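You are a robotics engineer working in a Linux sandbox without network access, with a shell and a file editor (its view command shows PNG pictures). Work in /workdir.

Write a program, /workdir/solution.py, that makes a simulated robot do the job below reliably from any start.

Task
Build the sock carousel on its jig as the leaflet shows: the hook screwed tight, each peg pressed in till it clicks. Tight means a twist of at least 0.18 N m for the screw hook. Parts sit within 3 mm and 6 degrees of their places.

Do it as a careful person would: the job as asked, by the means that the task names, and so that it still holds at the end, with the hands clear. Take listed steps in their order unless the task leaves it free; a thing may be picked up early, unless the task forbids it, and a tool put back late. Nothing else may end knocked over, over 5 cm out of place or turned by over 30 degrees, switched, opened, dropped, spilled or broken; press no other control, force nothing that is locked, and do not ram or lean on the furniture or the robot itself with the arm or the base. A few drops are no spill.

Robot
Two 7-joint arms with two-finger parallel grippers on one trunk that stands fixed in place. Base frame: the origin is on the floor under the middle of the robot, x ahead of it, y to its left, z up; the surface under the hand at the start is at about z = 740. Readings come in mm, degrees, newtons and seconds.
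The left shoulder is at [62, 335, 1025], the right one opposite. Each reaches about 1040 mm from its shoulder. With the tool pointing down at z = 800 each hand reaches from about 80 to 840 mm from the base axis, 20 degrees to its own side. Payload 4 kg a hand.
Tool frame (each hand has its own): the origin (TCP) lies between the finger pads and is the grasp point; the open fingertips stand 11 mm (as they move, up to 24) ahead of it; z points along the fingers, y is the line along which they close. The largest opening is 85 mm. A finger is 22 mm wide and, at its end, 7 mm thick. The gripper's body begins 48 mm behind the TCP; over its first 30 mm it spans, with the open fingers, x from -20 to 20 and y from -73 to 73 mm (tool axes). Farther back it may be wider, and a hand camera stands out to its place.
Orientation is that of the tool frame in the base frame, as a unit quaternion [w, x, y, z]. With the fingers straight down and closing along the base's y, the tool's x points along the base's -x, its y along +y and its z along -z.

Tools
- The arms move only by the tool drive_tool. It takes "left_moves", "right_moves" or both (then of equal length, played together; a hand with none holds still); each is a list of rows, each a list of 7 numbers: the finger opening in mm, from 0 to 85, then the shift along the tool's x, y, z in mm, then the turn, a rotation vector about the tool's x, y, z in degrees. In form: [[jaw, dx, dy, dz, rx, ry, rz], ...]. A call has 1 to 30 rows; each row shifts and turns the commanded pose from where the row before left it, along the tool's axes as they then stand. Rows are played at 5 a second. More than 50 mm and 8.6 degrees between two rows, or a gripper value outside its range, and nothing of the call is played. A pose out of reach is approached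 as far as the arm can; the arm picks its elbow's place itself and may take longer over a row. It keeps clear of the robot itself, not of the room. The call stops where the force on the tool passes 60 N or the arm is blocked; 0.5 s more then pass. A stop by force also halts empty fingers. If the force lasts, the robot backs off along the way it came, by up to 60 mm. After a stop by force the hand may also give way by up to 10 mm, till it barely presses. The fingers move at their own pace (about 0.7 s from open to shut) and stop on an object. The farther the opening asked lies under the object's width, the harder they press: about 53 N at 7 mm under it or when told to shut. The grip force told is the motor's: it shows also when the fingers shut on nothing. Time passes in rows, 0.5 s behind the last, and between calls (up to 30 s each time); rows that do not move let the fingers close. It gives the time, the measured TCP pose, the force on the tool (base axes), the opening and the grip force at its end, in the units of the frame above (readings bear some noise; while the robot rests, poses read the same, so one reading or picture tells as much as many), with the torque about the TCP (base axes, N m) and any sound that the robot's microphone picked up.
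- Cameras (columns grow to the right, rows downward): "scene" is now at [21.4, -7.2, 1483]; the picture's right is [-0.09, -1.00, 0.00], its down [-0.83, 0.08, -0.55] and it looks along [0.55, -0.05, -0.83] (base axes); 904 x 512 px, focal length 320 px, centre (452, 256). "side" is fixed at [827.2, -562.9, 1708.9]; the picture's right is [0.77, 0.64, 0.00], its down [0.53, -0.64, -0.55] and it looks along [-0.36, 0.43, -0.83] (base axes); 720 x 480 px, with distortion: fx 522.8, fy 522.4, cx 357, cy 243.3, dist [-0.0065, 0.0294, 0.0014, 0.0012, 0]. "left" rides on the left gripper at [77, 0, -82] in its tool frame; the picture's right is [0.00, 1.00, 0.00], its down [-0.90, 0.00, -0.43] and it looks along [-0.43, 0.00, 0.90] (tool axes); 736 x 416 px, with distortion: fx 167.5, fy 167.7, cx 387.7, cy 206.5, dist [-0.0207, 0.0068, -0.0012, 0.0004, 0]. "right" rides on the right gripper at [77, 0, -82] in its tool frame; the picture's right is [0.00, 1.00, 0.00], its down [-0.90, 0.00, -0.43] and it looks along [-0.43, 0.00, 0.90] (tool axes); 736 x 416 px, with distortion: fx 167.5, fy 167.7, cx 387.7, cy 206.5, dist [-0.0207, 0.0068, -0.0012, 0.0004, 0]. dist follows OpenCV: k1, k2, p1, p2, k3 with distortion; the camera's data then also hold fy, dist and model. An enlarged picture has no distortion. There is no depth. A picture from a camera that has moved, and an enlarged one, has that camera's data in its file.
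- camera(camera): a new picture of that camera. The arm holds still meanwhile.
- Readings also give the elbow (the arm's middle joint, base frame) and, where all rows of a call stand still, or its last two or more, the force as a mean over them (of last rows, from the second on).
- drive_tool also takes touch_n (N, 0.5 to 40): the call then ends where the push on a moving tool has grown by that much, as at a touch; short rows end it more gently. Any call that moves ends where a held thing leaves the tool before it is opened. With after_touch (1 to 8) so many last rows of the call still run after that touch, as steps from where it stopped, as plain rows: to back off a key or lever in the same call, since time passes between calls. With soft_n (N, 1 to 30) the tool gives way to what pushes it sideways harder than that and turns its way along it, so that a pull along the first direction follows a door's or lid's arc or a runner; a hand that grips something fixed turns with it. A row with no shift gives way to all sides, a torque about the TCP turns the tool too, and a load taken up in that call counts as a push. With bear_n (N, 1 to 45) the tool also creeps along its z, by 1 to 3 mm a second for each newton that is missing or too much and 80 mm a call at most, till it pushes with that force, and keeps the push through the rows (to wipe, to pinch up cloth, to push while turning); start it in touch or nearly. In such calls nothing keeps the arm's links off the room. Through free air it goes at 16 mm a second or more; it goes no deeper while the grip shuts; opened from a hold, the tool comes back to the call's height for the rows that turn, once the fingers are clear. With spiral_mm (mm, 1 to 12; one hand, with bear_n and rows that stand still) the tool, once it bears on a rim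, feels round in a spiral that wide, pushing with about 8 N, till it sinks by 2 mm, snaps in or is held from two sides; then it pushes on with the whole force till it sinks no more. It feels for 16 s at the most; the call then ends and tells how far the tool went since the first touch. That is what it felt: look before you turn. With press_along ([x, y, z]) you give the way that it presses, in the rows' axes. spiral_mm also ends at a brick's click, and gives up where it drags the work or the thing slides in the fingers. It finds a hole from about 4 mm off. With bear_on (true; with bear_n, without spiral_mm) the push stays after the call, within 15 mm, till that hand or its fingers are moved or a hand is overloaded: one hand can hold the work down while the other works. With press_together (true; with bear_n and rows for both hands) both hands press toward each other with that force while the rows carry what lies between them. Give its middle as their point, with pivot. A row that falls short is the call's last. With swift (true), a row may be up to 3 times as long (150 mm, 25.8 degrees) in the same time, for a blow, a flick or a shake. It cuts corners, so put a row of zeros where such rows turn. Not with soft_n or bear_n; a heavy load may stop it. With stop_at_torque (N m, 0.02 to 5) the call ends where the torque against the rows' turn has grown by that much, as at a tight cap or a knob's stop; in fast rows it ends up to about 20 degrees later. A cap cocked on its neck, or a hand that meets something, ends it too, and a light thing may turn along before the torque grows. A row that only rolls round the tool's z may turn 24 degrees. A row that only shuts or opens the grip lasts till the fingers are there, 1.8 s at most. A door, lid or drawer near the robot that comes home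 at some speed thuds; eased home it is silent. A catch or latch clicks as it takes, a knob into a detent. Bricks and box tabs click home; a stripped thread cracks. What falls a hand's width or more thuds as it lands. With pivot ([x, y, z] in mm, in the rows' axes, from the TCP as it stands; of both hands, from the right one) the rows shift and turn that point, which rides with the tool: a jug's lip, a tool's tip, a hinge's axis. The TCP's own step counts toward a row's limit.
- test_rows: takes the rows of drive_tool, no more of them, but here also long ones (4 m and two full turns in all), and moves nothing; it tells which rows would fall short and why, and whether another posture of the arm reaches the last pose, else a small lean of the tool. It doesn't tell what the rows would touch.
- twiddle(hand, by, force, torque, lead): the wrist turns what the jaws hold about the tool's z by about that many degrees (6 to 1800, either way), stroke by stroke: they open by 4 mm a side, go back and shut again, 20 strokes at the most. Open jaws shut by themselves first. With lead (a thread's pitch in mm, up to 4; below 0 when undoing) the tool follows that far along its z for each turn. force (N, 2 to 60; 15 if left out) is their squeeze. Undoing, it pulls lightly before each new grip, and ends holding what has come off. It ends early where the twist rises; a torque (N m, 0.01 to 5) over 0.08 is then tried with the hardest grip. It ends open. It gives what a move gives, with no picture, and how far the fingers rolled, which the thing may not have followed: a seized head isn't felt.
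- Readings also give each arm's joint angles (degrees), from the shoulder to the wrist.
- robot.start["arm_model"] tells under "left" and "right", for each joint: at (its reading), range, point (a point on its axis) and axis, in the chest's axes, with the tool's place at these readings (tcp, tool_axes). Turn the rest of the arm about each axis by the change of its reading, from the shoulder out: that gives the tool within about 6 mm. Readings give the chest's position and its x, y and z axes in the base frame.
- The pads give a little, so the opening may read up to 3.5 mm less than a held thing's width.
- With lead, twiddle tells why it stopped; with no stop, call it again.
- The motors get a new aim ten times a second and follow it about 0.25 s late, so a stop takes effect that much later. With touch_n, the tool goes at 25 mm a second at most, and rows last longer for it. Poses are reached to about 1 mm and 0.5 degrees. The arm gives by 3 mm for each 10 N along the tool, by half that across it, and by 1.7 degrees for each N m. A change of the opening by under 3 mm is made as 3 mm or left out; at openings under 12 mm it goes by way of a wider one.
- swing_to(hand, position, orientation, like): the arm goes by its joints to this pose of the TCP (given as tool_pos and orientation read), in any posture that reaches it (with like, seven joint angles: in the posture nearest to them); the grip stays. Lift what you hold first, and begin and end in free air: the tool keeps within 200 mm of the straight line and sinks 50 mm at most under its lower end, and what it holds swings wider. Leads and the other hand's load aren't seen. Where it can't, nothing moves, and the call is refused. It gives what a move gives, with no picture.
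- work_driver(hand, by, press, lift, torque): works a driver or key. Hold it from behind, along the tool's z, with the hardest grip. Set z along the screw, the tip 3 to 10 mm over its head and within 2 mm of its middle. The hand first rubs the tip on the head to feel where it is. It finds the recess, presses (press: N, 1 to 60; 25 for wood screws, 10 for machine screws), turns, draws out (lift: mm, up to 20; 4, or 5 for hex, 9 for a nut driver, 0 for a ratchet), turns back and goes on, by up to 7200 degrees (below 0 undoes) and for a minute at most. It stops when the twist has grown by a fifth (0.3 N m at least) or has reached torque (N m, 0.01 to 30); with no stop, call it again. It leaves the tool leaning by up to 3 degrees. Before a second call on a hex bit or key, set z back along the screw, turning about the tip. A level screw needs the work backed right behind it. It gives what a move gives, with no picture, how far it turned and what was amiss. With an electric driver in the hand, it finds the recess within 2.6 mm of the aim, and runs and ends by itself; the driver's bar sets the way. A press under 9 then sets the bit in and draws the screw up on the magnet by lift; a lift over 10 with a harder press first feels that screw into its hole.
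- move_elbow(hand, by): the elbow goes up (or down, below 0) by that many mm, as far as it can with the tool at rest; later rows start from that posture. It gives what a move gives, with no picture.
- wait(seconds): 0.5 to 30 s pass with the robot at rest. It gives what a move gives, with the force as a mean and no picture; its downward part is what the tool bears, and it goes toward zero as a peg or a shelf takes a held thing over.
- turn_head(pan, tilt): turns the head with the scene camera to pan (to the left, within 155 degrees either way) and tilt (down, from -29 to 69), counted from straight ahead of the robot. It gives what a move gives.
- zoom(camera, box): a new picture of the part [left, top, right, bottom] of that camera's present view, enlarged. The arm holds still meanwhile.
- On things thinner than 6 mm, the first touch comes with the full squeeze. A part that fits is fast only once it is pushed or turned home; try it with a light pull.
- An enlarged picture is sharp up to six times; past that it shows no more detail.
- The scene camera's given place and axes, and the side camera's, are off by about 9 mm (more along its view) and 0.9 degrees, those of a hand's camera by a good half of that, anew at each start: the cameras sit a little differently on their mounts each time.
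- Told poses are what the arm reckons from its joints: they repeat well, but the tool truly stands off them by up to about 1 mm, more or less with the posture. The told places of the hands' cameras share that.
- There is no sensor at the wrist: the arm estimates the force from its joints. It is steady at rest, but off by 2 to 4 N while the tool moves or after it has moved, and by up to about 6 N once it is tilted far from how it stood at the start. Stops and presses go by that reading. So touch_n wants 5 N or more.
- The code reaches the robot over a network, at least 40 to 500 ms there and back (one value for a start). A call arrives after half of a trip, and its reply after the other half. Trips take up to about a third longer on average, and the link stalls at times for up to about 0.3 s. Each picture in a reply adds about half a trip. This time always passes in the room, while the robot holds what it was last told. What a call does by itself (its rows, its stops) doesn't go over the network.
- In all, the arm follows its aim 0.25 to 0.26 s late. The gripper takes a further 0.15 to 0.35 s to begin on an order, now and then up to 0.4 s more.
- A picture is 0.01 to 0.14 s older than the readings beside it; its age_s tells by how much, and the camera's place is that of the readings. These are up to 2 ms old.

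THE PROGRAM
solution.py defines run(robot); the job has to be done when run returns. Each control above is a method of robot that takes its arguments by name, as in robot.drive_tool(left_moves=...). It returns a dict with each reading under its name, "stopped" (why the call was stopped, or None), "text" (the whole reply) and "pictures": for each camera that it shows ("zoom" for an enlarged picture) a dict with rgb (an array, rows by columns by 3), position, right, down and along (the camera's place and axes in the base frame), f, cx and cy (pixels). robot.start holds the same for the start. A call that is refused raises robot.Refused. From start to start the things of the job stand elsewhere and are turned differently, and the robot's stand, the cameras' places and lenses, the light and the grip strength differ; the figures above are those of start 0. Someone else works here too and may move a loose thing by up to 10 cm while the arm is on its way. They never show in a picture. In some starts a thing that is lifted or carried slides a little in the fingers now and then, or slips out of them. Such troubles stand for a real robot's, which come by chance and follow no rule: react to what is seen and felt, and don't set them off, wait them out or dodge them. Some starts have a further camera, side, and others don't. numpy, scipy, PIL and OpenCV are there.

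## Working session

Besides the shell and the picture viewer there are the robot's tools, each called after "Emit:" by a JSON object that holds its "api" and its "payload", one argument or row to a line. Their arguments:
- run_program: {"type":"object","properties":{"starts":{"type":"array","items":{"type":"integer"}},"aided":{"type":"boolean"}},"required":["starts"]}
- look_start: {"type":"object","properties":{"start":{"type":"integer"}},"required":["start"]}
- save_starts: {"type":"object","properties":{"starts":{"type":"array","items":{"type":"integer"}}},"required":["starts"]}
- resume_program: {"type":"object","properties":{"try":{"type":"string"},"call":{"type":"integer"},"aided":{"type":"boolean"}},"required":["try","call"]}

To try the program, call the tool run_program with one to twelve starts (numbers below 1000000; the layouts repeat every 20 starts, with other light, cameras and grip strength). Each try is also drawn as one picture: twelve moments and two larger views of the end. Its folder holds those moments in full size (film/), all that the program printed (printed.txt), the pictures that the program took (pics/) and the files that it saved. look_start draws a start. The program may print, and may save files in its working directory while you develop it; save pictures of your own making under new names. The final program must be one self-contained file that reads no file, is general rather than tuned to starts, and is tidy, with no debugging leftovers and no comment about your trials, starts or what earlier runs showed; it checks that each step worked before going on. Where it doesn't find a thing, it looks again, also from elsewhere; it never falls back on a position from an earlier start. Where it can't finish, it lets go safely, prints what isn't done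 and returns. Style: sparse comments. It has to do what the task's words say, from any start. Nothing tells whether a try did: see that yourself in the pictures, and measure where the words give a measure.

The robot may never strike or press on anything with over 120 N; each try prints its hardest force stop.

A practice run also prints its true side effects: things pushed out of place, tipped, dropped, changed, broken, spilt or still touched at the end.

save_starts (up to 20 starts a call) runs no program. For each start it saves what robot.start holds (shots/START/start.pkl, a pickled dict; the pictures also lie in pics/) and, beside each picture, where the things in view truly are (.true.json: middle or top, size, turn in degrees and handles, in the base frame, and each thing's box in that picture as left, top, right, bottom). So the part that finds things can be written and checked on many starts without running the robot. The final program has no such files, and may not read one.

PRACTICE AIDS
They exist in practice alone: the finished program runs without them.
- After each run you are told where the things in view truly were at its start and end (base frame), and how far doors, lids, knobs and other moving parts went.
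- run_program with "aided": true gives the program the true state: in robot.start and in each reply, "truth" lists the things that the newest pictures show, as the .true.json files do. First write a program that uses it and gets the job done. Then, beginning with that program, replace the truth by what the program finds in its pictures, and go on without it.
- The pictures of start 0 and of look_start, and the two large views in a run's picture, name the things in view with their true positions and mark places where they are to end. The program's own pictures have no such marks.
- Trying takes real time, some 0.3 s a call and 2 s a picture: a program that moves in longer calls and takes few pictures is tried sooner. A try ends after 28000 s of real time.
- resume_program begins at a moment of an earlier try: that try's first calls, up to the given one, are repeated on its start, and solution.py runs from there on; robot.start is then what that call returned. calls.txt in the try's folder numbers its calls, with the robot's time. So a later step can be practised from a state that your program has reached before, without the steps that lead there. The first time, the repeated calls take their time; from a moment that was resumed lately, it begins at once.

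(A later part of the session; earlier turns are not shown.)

```bash
cd /workdir; ls runs/058_start1013 runs/058_start1013/film; cat runs/058_start1013/printed.txt | head -60; grep -E "EXC|LOOP" work/t68b.txt | grep -v extract | head; wc -l work/t68b.txt
```

```text
runs/058_start1013:
calls.txt
film
film.png
pics
printed.txt
solution.py

runs/058_start1013/film:
00_0s.png
01_45s.png
02_93s.png
03_134s.png
04_188s.png
05_264s.png
06_414s.png
07_574s.png
08_711s.png
09_830s.png
10_1025s.png
11_1189s.png
Trying again: the place for the hook doesn't look as it should.
Trying again: the place for the hook doesn't look as it should.
Trying again: the place for the hook doesn't look as it should.
Trying again: the place for the hook doesn't look as it should.
Trying again: the place for the hook doesn't look as it should.
Trying again: the place for the hook doesn't look as it should.
Trying again: the place for the hook doesn't look as it should.
Trying again: the place for the hook doesn't look as it should.
Trying again: the place for the hook doesn't look as it should.
Trying again: the place for the hook doesn't look as it should.
Trying again: the place for the hook doesn't look as it should.
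Trying again: the place for the hook doesn't look as it should.
Trying again: the place for the hook doesn't look as it should.
Stopped: one step failed again and again. Not done: hook, red peg, red peg, red peg, red peg, yellow peg, yellow peg, yellow peg, yellow peg
Clearing up: the hook may have tipped over.
jig[613.  50.] rest[  79. -366.] 849 4 2s n=1 EXC Mishap the arm seems to lie against something
jig[613. 100.] rest[ -45. -320.] 1311 4 36s n=71 hub:r0.9+0.7 arm:l0.2+0.2 arm:l0.2+0.2 arm:l0+0 arm:l0+0 cov:r0.2+0.2 hoo:l2.9>DOWN hoo:l0>DOWN hoo:l0>DOWN hoo:l0>DOWN hoo:l0>DOWN hoo:l0>DOWN hoo:l0>DOWN hoo:l0>DOWN hoo:l0>DOWN hoo:l0>DOWN hoo:l0>DOWN hoo:l0>DOWN hoo:l0>DOWN hoo:l0>DOWN hoo:l0>DOWN hoo:l0>DOWN hoo:l0>DOWN hoo:l0>DOWN hoo:l0>DOWN hoo:l0>DOWN hoo:l0>DOWN hoo:l0>DOWN hoo:l0>DOWN hoo:l0>DOWN hoo:l0>DOWN hoo:l0>DOWN hoo:l0>DOWN hoo:l0>DOWN hoo:l0>DOWN hoo:l0>DOWN hoo:l0>DOWN hoo:l0>DOWN hoo:l0>DOWN hoo:l0>DOWN hoo:l0>DOWN hoo:l0>DOWN hoo:l0>DOWN hoo:l0>DOWN hoo:l0>DOWN hoo:l0>DOWN hoo:l0>DOWN hoo:l0>DOWN hoo:l0>DOWN hoo:l0>DOWN hoo:l0>DOWN hoo:l0>DOWN hoo:l0>DOWN hoo:l0>DOWN hoo:l0>DOWN hoo:l0>DOWN hoo:l0>DOWN hoo:l0>DOWN hoo:l0>DOWN hoo:l0>DOWN hoo:l0>DOWN hoo:l0>DOWN hoo:l0>DOWN hoo:l0>DOWN hoo:l0>DOWN hoo:l0>DOWN hoo:l0>DOWN hoo:l0>DOWN hoo:l0>DOWN hoo:l0>DOWN LOOP
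800 work/t68b.txt
```

```bash
cd /workdir; sed -n 1,400p runs/058_start1013/calls.txt | cut -c1-150 | sed -n 170,330p
```

```text
170 279.8 s drive_tool
171 281.2 s drive_tool
172 281.6 s zoom
173 282.7 s test_rows
174 287.9 s drive_tool
175 288.1 s test_rows
176 291.6 s drive_tool
177 291.9 s zoom
178 294.1 s drive_tool
179 297.0 s drive_tool
180 297.3 s zoom
181 299.7 s drive_tool
182 301.3 s drive_tool
183 301.6 s zoom
184 302.2 s test_rows
185 306.0 s drive_tool
186 306.2 s zoom
187 306.7 s zoom
188 307.9 s drive_tool
189 309.5 s drive_tool
190 311.9 s drive_tool
191 317.0 s drive_tool
192 318.6 s drive_tool
193 320.1 s drive_tool
194 320.4 s zoom
195 321.4 s test_rows
196 325.3 s drive_tool
197 325.5 s zoom
198 326.9 s drive_tool
199 330.5 s drive_tool
200 330.8 s zoom
201 332.9 s drive_tool
202 334.5 s drive_tool
203 334.9 s zoom
204 335.5 s test_rows
205 339.0 s drive_tool
206 339.4 s test_rows
207 344.2 s drive_tool
208 344.5 s zoom
209 345.0 s zoom
210 346.9 s drive_tool
211 350.1 s drive_tool
212 351.8 s drive_tool
213 353.1 s drive_tool
214 355.2 s drive_tool
215 355.5 s test_rows
216 359.1 s drive_tool
217 359.3 s zoom
218 359.8 s test_rows
219 364.3 s drive_tool
220 364.6 s zoom
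221 365.0 s zoom
222 366.2 s drive_tool
223 367.6 s drive_tool
224 370.0 s drive_tool
225 372.2 s drive_tool
226 373.8 s drive_tool
227 374.1 s zoom
228 374.6 s zoom
229 376.2 s drive_tool
230 377.4 s drive_tool
231 379.7 s drive_tool
232 381.3 s drive_tool
233 381.6 s test_rows
234 385.2 s drive_tool
235 385.5 s test_rows
236 388.4 s drive_tool
237 388.7 s zoom
238 389.2 s test_rows
239 391.5 s drive_tool
240 391.9 s zoom
241 392.3 s test_rows
242 394.9 s drive_tool
243 395.2 s test_rows
244 398.1 s drive_tool
245 398.4 s zoom
246 398.9 s test_rows
247 402.1 s drive_tool
248 402.4 s zoom
249 404.1 s test_rows
250 407.6 s drive_tool
251 407.8 s zoom
252 408.3 s test_rows
253 410.7 s drive_tool
254 411.0 s zoom
255 411.5 s test_rows
256 413.6 s drive_tool
257 413.9 s zoom
258 414.5 s test_rows
259 417.0 s drive_tool
260 417.3 s zoom
261 417.7 s test_rows
262 420.1 s drive_tool
263 420.5 s zoom
264 420.9 s test_rows
265 424.0 s drive_tool
266 424.2 s zoom
267 424.6 s test_rows
268 427.0 s drive_tool
269 427.4 s zoom
270 428.1 s test_rows
271 434.3 s drive_tool
272 434.6 s test_rows
273 438.8 s drive_tool
274 439.1 s zoom
275 439.6 s zoom
276 441.2 s drive_tool
277 443.1 s drive_tool
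278 445.5 s drive_tool
279 445.8 s test_rows
280 449.5 s drive_tool
281 449.8 s test_rows
282 452.6 s drive_tool
283 453.0 s zoom
284 453.4 s test_rows
285 456.6 s drive_tool
286 456.9 s zoom
287 457.3 s test_rows
288 459.7 s drive_tool
289 460.0 s test_rows
290 463.6 s drive_tool
291 463.9 s zoom
292 464.3 s test_rows
293 467.5 s drive_tool
294 467.8 s zoom
295 469.4 s test_rows
296 472.2 s drive_tool
297 472.5 s zoom
298 473.1 s test_rows
299 475.7 s drive_tool
300 476.0 s zoom
301 476.4 s test_rows
302 479.3 s drive_tool
303 479.6 s zoom
304 480.1 s test_rows
305 483.2 s drive_tool
306 483.5 s zoom
307 484.0 s test_rows
308 486.2 s drive_tool
309 486.5 s zoom
310 487.0 s test_rows
311 489.3 s drive_tool
312 489.6 s zoom
313 490.1 s test_rows
314 493.2 s drive_tool
315 493.6 s zoom
316 494.3 s test_rows
317 501.2 s drive_tool
318 501.6 s test_rows
319 505.7 s drive_tool
320 506.0 s zoom
321 506.5 s zoom
322 508.0 s drive_tool
323 510.0 s drive_tool
324 512.4 s drive_tool
325 512.7 s test_rows
326 516.2 s drive_tool
327 516.6 s test_rows
328 519.5 s drive_tool
329 519.8 s zoom
330 520.3 s test_rows
```

```bash
cd /workdir; cat src/h_job.py
```

```text
# ---------------------------------------------------------------- the job

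TIGHT = 0.55    # N m as read, which leaves room for the reading's error
PUSH = 32.0     # N on the hook that keep the hub from turning on its key
THREAD = 9.5    # the hook stands less than this too high once the stud is in its nut
FRONT = 190.0   # the table ends less than this before the jig's middle
EASY = 3.0      # a way for a peg that costs more than this is better split between the hands
PATIENCE = 14   # attempts at one step


class GiveUp(Exception):
    """The job can't be finished."""


def sits(views, kind, goal, expected=False):
    """Whether the pictures show a part in its seat. One that is expected may be partly hidden."""
    score, T = match([view.keyed(kind.colour) for view in views], kind.shape, goal, (2, 2, 3, 2, 2, 4), (6, *FINE))
    return within(kind, T, goal) and (score > 0.3 if expected else score > SURE and coloured(views, kind, T))


def within(kind, T, goal):
    heights = (apply(T, kind.shape.cloud) - apply(goal, kind.shape.cloud))[:, 2]
    return np.abs(heights).max() < kind.slack and np.linalg.norm((T - goal)[:2, 3]) < 5


class Bench:
    """What stands on the table, and moves among it."""

    def __init__(self, robot):
        self.robot = robot
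        self.hands = [Hand(robot, "left"), Hand(robot, "right")]
        self.jig = self.rest = self.leaflet = None
        self.seats = carousel()
        self.loose = []
        self.doubted = []       # spots where a part wasn't what it had seemed from above

    def other(self, hand):
        return self.hands[hand is self.hands[0]]

    def holder(self):
        return next((hand for hand in self.hands if hand.part), None)

    def room(self, hand, without=None, colour=None):
        """All that stands on the table but one part or seat, or only what has the colour."""
        jig = self.jig if hand.jig is None else hand.jig
        things = [(JIG, jig, "wood"), (REST, self.rest, "wood"), (LEAFLET, self.leaflet, "white")]
        things += [(part.kind.shape, part.pose, part.kind.colour) for part in self.loose if part is not without]
        things += [(seat.kind.shape, jig @ seat.place, seat.kind.colour)
                   for seat in self.seats if seat.filled and seat is not without]
        s = Shape()
        for shape, T, own in things:
            if T is not None and colour in (None, own):
                s.add(shape, T, False)
        return s

    def masked(self, views, without=None):
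        return [view.behind(self.room(view.hand, without)) for view in views]

    def travel(self, hand, goal, *onward, alone=True):
        """Goes to the goal; False, with no move, where that or the poses after it can't be reached."""
        other = self.other(hand)
        if alone:
            self.park(other)
        poses = route(hand, goal, self.room(hand).add(gripper_shape(other.gap), other.pose).add(other.load, other.pose))
        if poses is None or not hand.can([*poses, *onward]):
            return False
        if not hand.go(*poses):
            raise Mishap(f"the {hand.side} hand was stopped on its way")
        hand.aim = hand.pose
        return True

    def approach(self, stance, alone=True):
        if not self.travel(stance.hand, stance.above, stance.tool, alone=alone):
            stance.hand.failed.append(stance.tool)
            raise Blocked(f"the {stance.hand.side} hand can't get there that way")

    def park(self, hand):
        """Takes the hand out of the way, and its arm back into the usual posture."""
        goal = downward(430, 480 * hand.sign, 1020, 180 + 30 * hand.sign)
        if apart(hand.pose, goal)[0] > 30 and not self.travel(hand, goal, alone=False):
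            hand.go(hand.within_reach(shift(z=max(1060 - hand.aim[2, 3], 0)) @ hand.aim), step=20)
        elif np.abs(np.subtract(hand.read("joint angles"), PARKED))[:6].max() < 100:
            return
        hand.swing(goal, PARKED)

    def overhead(self, stations):
        """Pictures straight down from high over the table."""
        views = []
        for hand in self.hands:
            for x, y in stations:
                poses = [downward(x, y * hand.sign, 1080, yaw) for yaw in (90, -90)]
                if self.travel(hand, min(poses, key=lambda T: apart(T, hand.pose)[1] + 20 * hand.strain(T))):
                    views.append(hand.zoom((hand.lens["cx"], 0), 0.6))
        return views

    def circle(self, hand, middle, points):
        """Pictures of the points from all round."""
        room, views = self.room(hand), []
        outward = np.degrees(np.arctan2(*(middle - hand.shoulder)[1::-1]))
        sense = np.sign(hand.posture(hand.pose)[2]) or 1
        for roll, lean in zip(np.linspace(140, -140, 7) * sense, (18, -15, 15, -20, 0, 20, -15)):
            for distance, share in product((250, 320), (1, 0.5, 0, -0.5)):
                T = turn(z=outward + 180 + roll) @ turn(y=lean * share) @ FLIP @ CAMERA
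                T = hand.within_reach(shift(*middle - T[:3, 3]) @ T @ shift(z=-distance) @ inv(CAMERA))
                if spare(room, [T], 85, hand.load.cloud) > 20 and hand.posture(T)[1] < 112 and self.travel(hand, T):
                    views.append(hand.look(points, 15))
                    break
        if len(views) < 3:
            raise Blocked(f"the {hand.side} hand finds too few places to look from")
        return views

    def viewer(self, spot):
        return min(self.hands, key=lambda hand: np.linalg.norm(spot - hand.shoulder) + 250 * bool(hand.part))

    def calibrate(self, hand):
        """Finds how the hand's camera truly sits, from pictures of the jig. Each told pose may be a little off."""
        views = self.circle(hand, apply(self.jig, (0, 0, 50)), apply(self.jig, JIG.cloud))
        views = [view.behind(REST.moved(self.rest)) for view in views]

        def stage(v):
            hand.mount, hand.jig = shift(z=depth) @ nudge(v[:6]), self.jig @ nudge(v[6:12])
            return [(view, JIG, hand.jig @ nudge(off)) for view, off in zip(views, v[12:].reshape(-1, 6))]

        spread = (5, 5, 7, 0.6, 0.6, 0.6, 12, 12, 3, 0.2, 0.2, 3) + (0.8, 0.8, 0.8, 0.1, 0.1, 0.1) * len(views)
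        for depth in (0, 12, -12):
            if solve(stage, spread, (24, 20, 16, 14, 12, 10, 8, 6, 4, 3, 2, 1.5, 1, 0.7, 0.7))[1] > SURE:
                return
        hand.mount, hand.jig = np.eye(4), None
        raise Mishap(f"the {hand.side} camera doesn't show the jig clearly")

    def survey(self):
        """Finds all that is on the table, looking from more places while something is missing."""
        views, reviewed, self.loose = [], False, []
        for stations in (((480, 80), (480, 380)), ((620, 250), (420, 210)), ((640, 430), (420, 470))):
            views += self.overhead(stations)
            if self.find_stands(views):
                if any(hand.jig is None for hand in self.hands):
                    for hand in self.hands[::-1]:
                        if hand.jig is None:
                            self.calibrate(hand)
                    self.find_stands(views)
                elif not reviewed:
                    views += self.review()
                reviewed = True
                self.find_parts(views)
                self.hunt(views)
                if not self.missing():
                    return
        if not reviewed:
            raise Mishap("the jig, the peg rest or the leaflet isn't seen")

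    def find_stands(self, views):
        survey, seen = Survey(views), self.hands[0].jig
        jig = survey.jig() if seen is None else seen
        if jig is None:
            return False
        self.jig = shift(*jig[:2, 3], TABLE) @ turn(z=45 + wrap(heading(jig) - 45, 90))
        survey.known = self.built()
        rest, leaflet = survey.rest(), survey.leaflet()
        self.rest = self.rest if rest is None else rest
        self.leaflet = self.leaflet if leaflet is None else leaflet
        return self.rest is not None and self.leaflet is not None

    def built(self):
        s = JIG.moved(self.jig)
        for seat in self.seats:
            if seat.filled:
                s.add(seat.kind.shape, self.jig @ seat.place, False)
        return s

    def missing(self):
        """The kinds of the parts that are still needed and haven't been found."""
        wanted = [seat.kind for seat in self.seats if not seat.filled]
        for part in self.loose + [hand.part for hand in self.hands if hand.part]:
            if part.kind in wanted:
                wanted.remove(part.kind)
        return wanted

    def find_parts(self, views):
        """Finds the parts that stand in the rest or lie on the table in a usual way."""
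        def trusted(parts):
            return [part for part in parts if all(np.linalg.norm(part.middle - spot) > 25 for spot in self.doubted)]

        survey = Survey(views)
        survey.known = self.built()
        self.loose = trusted(survey.pegs(self.rest))
        survey.known.add(REST, self.rest).add(LEAFLET, self.leaflet)
        self.loose += trusted(survey.lying(self.missing()))

    def hunt(self, views):
        """Looks from all round at whatever has the colour of a missing part."""
        for kind in dict.fromkeys(self.missing()):
            spots = traces(self.masked(views), kind.colour, self.room(self.hands[0], colour=kind.colour))
            spots = [spot for spot in spots if self.jig[0, 3] - FRONT < spot[0] < BOUNDS[1, 0]]
            for spot in spots[:self.missing().count(kind) + 2]:
                if kind in self.missing():
                    self.study(kind, spot)

    def study(self, kind, spot):
        hand = self.viewer(spot)
        reach = np.ptp(kind.shape.cloud, axis=0).max() / 2 + 10
        try:
            views = self.masked(self.circle(hand, spot, spot + reach * np.vstack([np.eye(3), -np.eye(3)])))
        except Blocked:
            return self.park(hand)
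        score, T = stray_pose(views, kind, spot, self.room(hand, colour=kind.colour))
        if score > SURE and coloured(views, kind, T):
            if kind.shape is COVER and tilt(T) > 90:
                T = T @ shift(z=10) @ turn(x=180)
            seat = next((seat for seat in self.open_seats()
                         if seat.kind is kind and within(kind, T, hand.jig @ seat.place)), None)
            if seat:
                seat.fill(True)
            else:
                self.loose.append(Part(kind, T, stray=True))

    def open_seats(self):
        """The seats that the present step may have filled, and those whose parts nothing holds down yet."""
        now = next(seat.kind for seat in self.seats if not seat.done)
        last = next((seat.kind for seat in self.seats[::-1] if seat.filled), None)
        return [seat for seat in self.seats if (seat.kind is now and not seat.done and now.shape is not HOOK)
                or (seat.kind is last and last.shape in (HUB, ARM))]

    def review(self):
        """Sees which of the open seats hold their parts, and returns the pictures."""
        middle = apply(self.jig, (0, 0, 95))
        hand = self.viewer(middle)
        views = self.circle(hand, middle, [apply(self.jig @ turn(z=a), (150, 0, 95)) for a in range(0, 360, 90)])
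        for seat in self.open_seats():
            seat.fill(sits(self.masked(views, seat), seat.kind, hand.jig @ seat.place, seat.filled))
        return views


class Carrier(Bench):
    """Picks parts up, passes them from hand to hand and sets them down."""

    def like(self, seat):
        """The seat, and the other empty ones of its kind."""
        return [seat] + [s for s in self.seats if s.kind is seat.kind and not s.filled and s is not seat]

    def seat_stances(self, hand, seat, grips):
        goals = [hand.jig @ seat.place @ turn(z=a) for a in seat.kind.turns]
        return stances(hand, goals, grips, self.room(hand), seat.kind.entry + 14)

    def takes(self, part, more=Shape()):
        grips, rooms = part.grips(), {hand: self.room(hand, part).add(more) for hand in self.hands}
        return [take for hand, room in rooms.items() if not covered(part, room)
                for take in stances(hand, [part.pose], grips, room)]

    def gives(self, seat):
        return [give for hand in self.hands for give in self.seat_stances(hand, seat, seat.kind.grips)]

    def best_pass(self, kind, giver, hold, gives):
        """The other hand's grip, the openings and the part's pose for passing it on, and the cost."""
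        taker, room = self.other(giver), self.room(giver)
        by_grip = {}
        for give in sorted(gives, key=lambda give: give.strain):
            if give.hand is taker:
                by_grip.setdefault(give.grip, []).append(give)
        usable = ((grip, jaws) for grip, options in by_grip.items()
                  if (jaws := passing_jaws(hold, grip)) and easiest(options))
        best, least = None, np.inf
        for grip, jaws in islice(usable, 8):
            pose, cost = meeting(kind.shape, giver, hold, taker, grip, room, max(self.jig[0, 3] - 60, 400))
            if cost + grip.cost < least:
                best, least = (grip, jaws, pose), cost + grip.cost
        return best, least

    def plan_pick(self, seat, parts):
        """The part to pick up for the seat and the stance for it, leaving suitable parts for its like."""
        parts = parts or [part for part in self.loose if part.kind is seat.kind]
        takes, gives = [self.takes(part) for part in parts], [self.gives(s) for s in self.like(seat)[:len(parts)]]
        costs = [[min(direct(mine, ends)[1], 12) for mine in takes] for ends in gives]
        first = linear_sum_assignment(costs)[1][0] if parts else None
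        for k in sorted(range(len(parts)), key=lambda k: (not parts[k].stray, k != first)):
            take = direct(takes[k], gives[0])[0] or self.indirect(seat.kind, takes[k], gives[0])
            if take:
                return parts[k], take
        raise Mishap(f"no {seat.kind.name} is seen where a hand can get at it")

    def indirect(self, kind, takes, gives):
        """The best pick for passing the part to the other hand, or else for setting it down elsewhere."""
        free = (take for take in sorted(takes, key=lambda take: take.strain) if take.squeeze < np.inf)
        return cheapest((take.strain + take.squeeze + 0.25,
                         lambda t=take: min(self.best_pass(kind, t.hand, t.grip, gives)[1] / 4, 5), take)
                        for take in islice(free, 20))[0]

    def sight(self, hand, part, lies):
        """Looks closely at a loose part and corrects its pose; returns by how much."""
        kind, before = part.kind, part.pose
        views = self.masked([hand.look(apply(part.pose, kind.shape.cloud), 14).keyed(kind.colour)], part)
        if part.lie:
            ground = part.pose @ inv(part.lie.pose)
            ground[2, 3] = hand.jig[2, 3]
            score, lie, ground = best_near(lambda T: best_lie(views, lies, T, (8, 6, *FINE)), ground, 7)
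            pose = ground @ lie.pose
        else:
            lie, spot = None, shift(*part.middle)
< truncated lines 299-456 >
... not near or abs(taker.gap - grip.width) > 4:
            taker.release(jaw)
            taker.failed.append(tool)
            raise Mishap(f"the {taker.side} hand can't take the {part.kind.name}")
        taker.part, taker.hold, taker.misses = part, Grip(grip.pose, grip.width), 0
        giver.release(opening)
        giver.go(giver.aim @ shift(z=-BACK), step=12)
        self.park(giver)
        self.check_held(taker)
        return True


class Builder(Carrier):
    """Builds the parts in."""

    def locate(self, seat, stance):
        """The part's pose in the seat, corrected by a look at what carries it."""
        hand, goal, base = stance.hand, stance.pose, seat.base
        shape, T = (base.kind.shape, hand.jig @ base.place) if base else (JIG, hand.jig)
        views = [hand.look(apply(T, shape.cloud))]
        if base:
            views = self.masked(views, base)
        if len(views[0].visible(shape, T)[0]) < 40:
            return goal
        spread = (2, 2, 0, 0, 0, 0 if shape is COVER else 3)
        share, found = best_near(lambda U: fit(views, shape, U, spread)[::-1], T, 3.5)
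        if share < 0.4:
            hand.failed.append(stance.tool)
            raise Mishap(f"the place for the {seat.kind.name} doesn't look as it should")
        if seat.kind.shape is ARM:
            pin = apply(goal, (-66, 0, 0))
            return shift(*apply(found @ inv(T), pin) - pin) @ goal
        return found @ inv(T) @ goal

    def insert(self, hand, seat, stance):
        """Lowers the held part into the seat, trying a little to each side where it catches."""
        kind = seat.kind
        self.approach(stance)
        offsets, limit = 0.8 * np.array([(0, 0), (0, 0), (0, 1), (0, -1), (1, 0), (-1, 0)]), kind.slack
        if kind.shape is HOOK:
            offsets, limit = 2.2 * offsets[:, ::-1], THREAD + 3 * hand.misses
        for dx, dy in offsets:
            self.check_held(hand)
            goal = self.locate(seat, stance)
            tool = goal @ shift(dx, dy) @ hand.hold.pose @ hand.bias
            hand.go(shift(z=stance.hover) @ tool @ inv(hand.pose) @ hand.aim, step=10)
            hand.settle(shift(z=kind.entry + 2) @ tool)
            hand.go(shift(z=-kind.entry - (3 if kind.shape is PEG else 5)) @ hand.aim,
                    step=max(1.5, kind.entry / 27), touch_n=7)
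            height = (hand.pose - tool)[2, 3]
            if height < limit:
                return goal
            hand.rise(stance.hover - height, 6)
            hand.aim = hand.pose
        hand.misses += 1
        hand.failed.append(stance.tool)
        raise Mishap(f"the {kind.name} doesn't go in")

    def inspect(self, hand, seat, goal):
        if not sits(self.masked([hand.look(apply(goal, seat.kind.shape.cloud))], seat), seat.kind, goal):
            raise Mishap(f"the {seat.kind.name} doesn't seem to sit in its place")

    def fill(self, wanted, parts=None):
        """Brings a part to the wanted seat, or else to one like it, passing it on where that helps."""
        hand = self.holder() or self.fetch(partial(self.plan_pick, wanted, parts))
        for seat in self.like(wanted) if hand.misses < MISSES else ():
            options = self.seat_stances(hand, seat, [hand.hold])
            if seat.kind.shape is HOOK:     # the first stroke needs the wrist's whole range
                options = [stance for stance in options if 115 < hand.posture(stance.tool)[2] < 150]
            if stance := easiest(options):
                return self.put(hand, seat, stance)
            if self.pass_on(hand, seat):
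                return
        self.set_down(hand)

    def put(self, hand, seat, stance):
        clicks = hand.clicks
        goal = self.insert(hand, seat, stance)
        if seat.kind.shape is HOOK:
            return self.screw(hand, seat, True)
        hand.release(stance.jaw)
        hand.rise(45)
        self.inspect(hand, seat, goal)
        seat.fill(True)
        seat.done |= hand.clicks > clicks

    def fit_hook(self, seat):
        """Puts the hook on the stud and screws it down, or goes on where it already stands there."""
        for part in self.loose:
            T = inv(self.jig @ seat.place) @ part.pose
            if part.kind is seat.kind and np.hypot(*T[:2, 3]) < 5 and tilt(T) < 8 and abs(T[2, 3]) < 12:
                part.pose = self.jig @ seat.place @ shift(*T[:3, 3]) @ turn(z=heading(T))
                hand = self.grasp(lambda: (part, easiest(t for t in self.takes(part) if t.grip in RING_GRIPS)))
                return self.screw(hand, seat, T[2, 3] > 6)
        self.fill(seat)

    def twist(self, hand, angle, drop=0.0, **options):
        """Rolls the tool about its axis; clockwise from above is positive."""
        start, n = hand.aim, int(np.ceil(abs(angle) / (12 if options else 22.5)))
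        return hand.go(*[start @ shift(z=drop * k / n) @ turn(z=angle * k / n) for k in range(1, n + 1)],
                       spin=24, **options)

    def regrip(self, hand, low):
        """Takes the hook's ring anew, by half turns, with the wrist's roll just above `low`."""
        part, back = hand.part, (hand.posture(hand.aim)[2] - low) // 180 * 180
        if back:
            hand.release(62)
            self.twist(hand, back)
            hand.grip(0)
            hand.part, hand.hold.pose = part, hand.hold.pose @ turn(z=back)
            hand.check_hold()

    def tighten(self, hand):
        """Tightens the snug hook with the hub in the middle of its play on the key.

        Turning back drags the hub to one end of the play; a push keeps it in the middle afterward.
        """
        def must(moved):
            if not moved:
                raise Mishap("the hand was stopped while it turned the hook")

        self.regrip(hand, -115)
        must(self.twist(hand, -78) and self.twist(hand, 3.8))
        hand.pause()
        slack, unloaded = max(hand.read("torque")[2], -0.15), hand.force[2]
        must(hand.go(hand.aim @ shift(z=10), step=3))
        depth = 10 * PUSH / np.clip(hand.force[2] - unloaded, 13, PUSH)
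        must(hand.go(hand.aim @ shift(z=depth - 10), step=3) and self.twist(hand, 40))
        for _ in range(18):
            must(self.twist(hand, 4))
            hand.pause()
            if tight := hand.read("torque")[2] - slack > TIGHT:
                self.twist(hand, -3)
                break
        hand.rise((hand.pose - hand.aim)[2, 3], 6)      # any higher would lift the hub off its key
        return tight

    def screw(self, hand, seat, fresh):
        """Screws the hook, which the hand holds on the stud, down till it is tight."""
        try:
            if fresh:
                hand.go(hand.aim @ shift(z=4.5), step=1.5)
                self.twist(hand, hand.posture(hand.aim)[2] + 95, 3)
            for _ in range(18):
                self.regrip(hand, -20)
                free = self.twist(hand, hand.posture(hand.aim)[2] + 95, 0.7, stop_at_torque=0.3)
                if not free and self.tighten(hand):
                    break
            else:
                raise Mishap("the hook doesn't get tight")
            yaw = heading(inv(hand.jig) @ hand.pose @ inv(hand.hold.pose))
        finally:
            hand.release(40)
            hand.rise(70)
        seat.place = shift(z=seat.place[2, 3]) @ turn(z=yaw)
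        self.inspect(hand, seat, hand.jig @ seat.place)
        seat.fill(True)

    def press(self, seats):
        """Presses pegs home with shut fingertips. Of two, each hand holds the carousel down for the other."""
        options = [[stance for hand in self.hands
                    for stance in stances(hand, [hand.jig @ seat.place], THUMBS, self.room(hand, seat), 25)]
                   for seat in seats]
        chosen, _ = cheapest((sum(s.strain for s in group), partial(crowding, group), group)
                             for group in product(*options) if len({s.hand for s in group}) == len(group))
        if chosen is None:
            raise Mishap(f"a {seats[0].kind.name} can't be reached to press it")
        hands, tops = [stance.hand for stance in chosen], {}
        for seat, stance, hand in zip(seats, chosen, hands):
            hand.jaw = 0.0
            self.approach(stance, alone=not tops)
            tops[hand] = self.locate(seat, stance) @ stance.grip.pose @ hand.bias
        for hand in hands:
            hand.go(shift(z=5) @ tops[hand] @ inv(hand.pose) @ hand.aim, step=6)
            hand.pause()
        unloaded = {hand: hand.force for hand in hands}
        pressing = [hand for hand, seat in zip(hands, seats) if not seat.done]
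        due, full = self.clicks + len(pressing), set()
        self.together(hands, -10)
        for hand in pressing * 2:       # a click may come from the other hand's peg
            if self.clicks < due and hand not in full and self.push(hand, unloaded[hand], tops[hand]):
                full.add(hand)
        for seat in seats:
            seat.done |= self.clicks >= due or (seat.forced and len(full) == len(pressing))
            seat.forced |= len(full) == len(pressing)
        self.together(hands, 40)
        if not all(seat.done for seat in seats):
            for stance in chosen:
                stance.hand.failed.append(stance.tool)
            raise Mishap(f"a {seats[0].kind.name} didn't click")

    @property
    def clicks(self):
        return sum(hand.clicks for hand in self.hands)

    def push(self, hand, unloaded, top):
        """Pushes a peg till a click. True where, with none, it bore more than any catch needs."""
        start, clicks, force = hand.aim, hand.clicks, np.zeros(3)
        while hand.clicks == clicks and force[2] < 49 and (start - hand.aim)[2, 3] < 45:
            if not hand.go(shift(*np.clip(force[:2] / 5, -1, 1), -3 if force[2] < 40 else -1.5) @ hand.aim):
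                break
            hand.pause()
            force = hand.force - unloaded
        on_top = abs((hand.pose - top)[2, 3]) < 7
        hand.go(start, step=5)
        return on_top and force[2] > 45 and hand.clicks == clicks

    def together(self, hands, height):
        """Moves the hands up or down at once."""
        moves = {}
        for hand in hands:
            moves[f"{hand.side}_moves"], aims = hand.rows([shift(z=height * k / 6) @ hand.aim for k in range(1, 7)])
            hand.aim = aims[-1]
        reply = self.robot.drive_tool(**moves)
        hands[0].clicks += clicks_in(reply)
        for hand in hands:
            hand.reply = reply
        if reply["stopped"]:
            raise Mishap("the hands were stopped at the pegs")

    def advance(self):
        """Takes the next step of the leaflet, the seats farthest from the pegs' hand first."""
        kind = next(seat.kind for seat in self.seats if not seat.done)
        shoulder = self.hands[int(self.rest[1, 3] < self.jig[1, 3])].shoulder
        todo = sorted((seat for seat in self.seats if seat.kind is kind and not seat.done),
                      key=lambda seat: -np.linalg.norm((self.jig @ seat.place)[:3, 3] - shoulder))
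        empty, holder = [seat for seat in todo if not seat.filled], self.holder()
        if holder and (holder.part.kind is not kind or not empty):
            self.set_down(holder)
        elif kind.shape is HOOK:
            self.fit_hook(todo[0])
        elif holder or kind.shape is not PEG:
            self.fill(empty[0])
        elif not todo[0].filled:
            self.fill_slot(*todo)
        elif kind is KINDS["red"]:
            self.press(todo[:1])
        else:
            pegs = [seat for seat in self.seats if seat.kind.shape is PEG and seat.done]
            self.press([todo[0], min(pegs, key=lambda seat: seat.place[:2, 3] @ todo[0].place[:2, 3])])

    def fill_slot(self, far, *nearer):
        """A peg for a slot that is hard to serve goes by way of a near one, where the other hand takes it."""
        def suited(parts, seat):
            gives = self.gives(seat)
            costs = [direct(self.takes(part), gives)[1] for part in parts]
            least = min(costs, default=np.inf)
            return least, [part for part, cost in zip(parts, costs) if cost <= max(least, EASY)]

        pegs = [part for part in self.loose if part.kind is far.kind]
        pegs = [part for part in pegs if part.stray] or pegs
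        straight, best = suited(pegs, far)
        for near in nearer[::-1] if straight > EASY else ():
            part = Part(near.kind, self.jig @ near.place)
            was, near.filled = near.filled, False
            if suited([part], far)[0] < straight - 1:
                if was:
                    self.loose.append(part)
                    return self.fill(far, [part])
                cost, parts = suited(pegs, near)
                if cost < EASY:
                    return self.fill(near, parts)
            near.filled = was
        return self.fill(far, best)

    def withdraw(self):
        """Takes both hands out of the way, wherever they were stopped."""
        for hand in sorted(self.hands, key=lambda hand: bool(hand.part)):
            hand.pause()
            hand.aim = hand.pose
            hand.check_hold()
            if hand.pose[2, 3] < 1000:
                away = shift(z=40) @ hand.aim if hand.part else hand.aim @ shift(z=-BACK)
                hand.go(hand.within_reach(away), step=5, touch_n=12)
        for hand in sorted(self.hands, key=lambda hand: bool(hand.part)):
            self.park(hand)
            if not hand.part and hand.gap < 80:
                hand.grip(85)

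    def build(self):
        astray, lost, best, attempts = True, True, 0, 0
        while not all(seat.done for seat in self.seats):
            progress = sum(seat.filled + seat.done for seat in self.seats)
            if progress > best:
                best, attempts, self.doubted = progress, 0, []
                for hand in self.hands:
                    hand.failed = []
            attempts += 1
            if attempts > PATIENCE:
                raise GiveUp("one step failed again and again")
            try:
                if astray:
                    self.withdraw()
                if lost:
                    self.survey()
                    if not self.holder():
                        self.make_way()
                astray = lost = False
                self.advance()
            except (Mishap, self.robot.Refused) as mishap:
                print(f"Trying again: {mishap}.")
                astray, lost = True, lost or not isinstance(mishap, Blocked)
                if getattr(mishap, "spot", None) is not None:
                    self.doubted.append(mishap.spot)

    def finish(self):
        """Sets down what is still held and takes the hands away."""
        for _ in range(4):
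            try:
                self.withdraw()
                if not self.holder():
                    return
                self.set_down(self.holder())
            except (Mishap, GiveUp, self.robot.Refused) as mishap:
                print(f"Clearing up: {mishap}.")
```

```bash
cd /workdir; ls runs/058_start1013/pics | head -150 | tr '\n' ' '; sed -n 120,170p runs/058_start1013/calls.txt | tr '\n' ';'
```

```text
000_left.json 000_left.png 000_right.json 000_right.png 000_scene.json 000_scene.png 000_side.json 000_side.png 013_zoom.json 013_zoom.png 017_zoom.json 017_zoom.png 023_zoom.json 023_zoom.png 026_zoom.json 026_zoom.png 030_zoom.json 030_zoom.png 034_zoom.json 034_zoom.png 037_zoom.json 037_zoom.png 041_zoom.json 041_zoom.png 044_zoom.json 044_zoom.png 048_zoom.json 048_zoom.png 051_zoom.json 051_zoom.png 058_zoom.json 058_zoom.png 062_zoom.json 062_zoom.png 066_zoom.json 066_zoom.png 069_zoom.json 069_zoom.png 073_zoom.json 073_zoom.png 076_zoom.json 076_zoom.png 080_zoom.json 080_zoom.png 087_zoom.json 087_zoom.png 091_zoom.json 091_zoom.png 095_zoom.json 095_zoom.png 098_zoom.json 098_zoom.png 099_zoom.json 099_zoom.png 108_zoom.json 108_zoom.png 114_zoom.json 114_zoom.png 117_zoom.json 117_zoom.png 121_zoom.json 121_zoom.png 126_zoom.json 126_zoom.png 127_zoom.json 127_zoom.png 135_zoom.json 135_zoom.png 141_zoom.json 141_zoom.png 145_zoom.json 145_zoom.png 148_zoom.json 148_zoom.png 151_zoom.json 151_zoom.png 152_zoom.json 152_zoom.png 159_zoom.json 159_zoom.png 165_zoom.json 165_zoom.png 168_zoom.json 168_zoom.png 172_zoom.json 172_zoom.png 175_zoom.json 175_zoom.png 176_zoom.json 176_zoom.png 183_zoom.json 183_zoom.png 186_zoom.json 186_zoom.png 189_zoom.json 189_zoom.png 192_zoom.json 192_zoom.png 196_zoom.json 196_zoom.png 197_zoom.json 197_zoom.png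 205_zoom.json 205_zoom.png 210_zoom.json 210_zoom.png 214_zoom.json 214_zoom.png 217_zoom.json 217_zoom.png 220_zoom.json 220_zoom.png 221_zoom.json 221_zoom.png 229_zoom.json 229_zoom.png 232_zoom.json 232_zoom.png 236_zoom.json 236_zoom.png 239_zoom.json 239_zoom.png 244_zoom.json 244_zoom.png 245_zoom.json 245_zoom.png 254_zoom.json 254_zoom.png 257_zoom.json 257_zoom.png 258_zoom.json 258_zoom.png 265_zoom.json 265_zoom.png 266_zoom.json 266_zoom.png 275_zoom.json 275_zoom.png 279_zoom.json 279_zoom.png 284_zoom.json 284_zoom.png 287_zoom.json 287_zoom.png 290_zoom.json 290_zoom.png 293_zoom.json 293_zoom.png 297_zoom.json 297_zoom.png 120 202.9 s drive_tool;121 203.2 s zoom;122 203.9 s test_rows;123 208.5 s drive_tool;124 208.9 s zoom;125 209.4 s zoom;126 210.5 s drive_tool;127 212.1 s drive_tool;128 215.6 s drive_tool;129 217.0 s drive_tool;130 218.4 s drive_tool;131 218.8 s zoom;132 219.6 s test_rows;133 223.2 s drive_tool;134 223.5 s test_rows;135 227.2 s drive_tool;136 227.6 s zoom;137 229.0 s drive_tool;138 231.9 s drive_tool;139 232.2 s zoom;140 234.7 s drive_tool;141 236.4 s drive_tool;142 236.7 s zoom;143 237.2 s test_rows;144 240.2 s drive_tool;145 240.6 s zoom;146 241.0 s zoom;147 242.3 s drive_tool;148 243.9 s drive_tool;149 247.4 s drive_tool;150 248.8 s drive_tool;151 250.2 s drive_tool;152 250.5 s zoom;153 251.2 s test_rows;154 254.2 s drive_tool;155 254.4 s zoom;156 255.8 s drive_tool;157 258.7 s drive_tool;158 259.1 s zoom;159 261.1 s drive_tool;160 262.7 s drive_tool;161 263.1 s zoom;162 263.6 s test_rows;163 269.1 s drive_tool;164 269.4 s zoom;165 269.9 s zoom;166 271.0 s drive_tool;167 272.4 s drive_tool;168 274.9 s drive_tool;169 278.2 s drive_tool;170 279.8 s drive_tool;
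```

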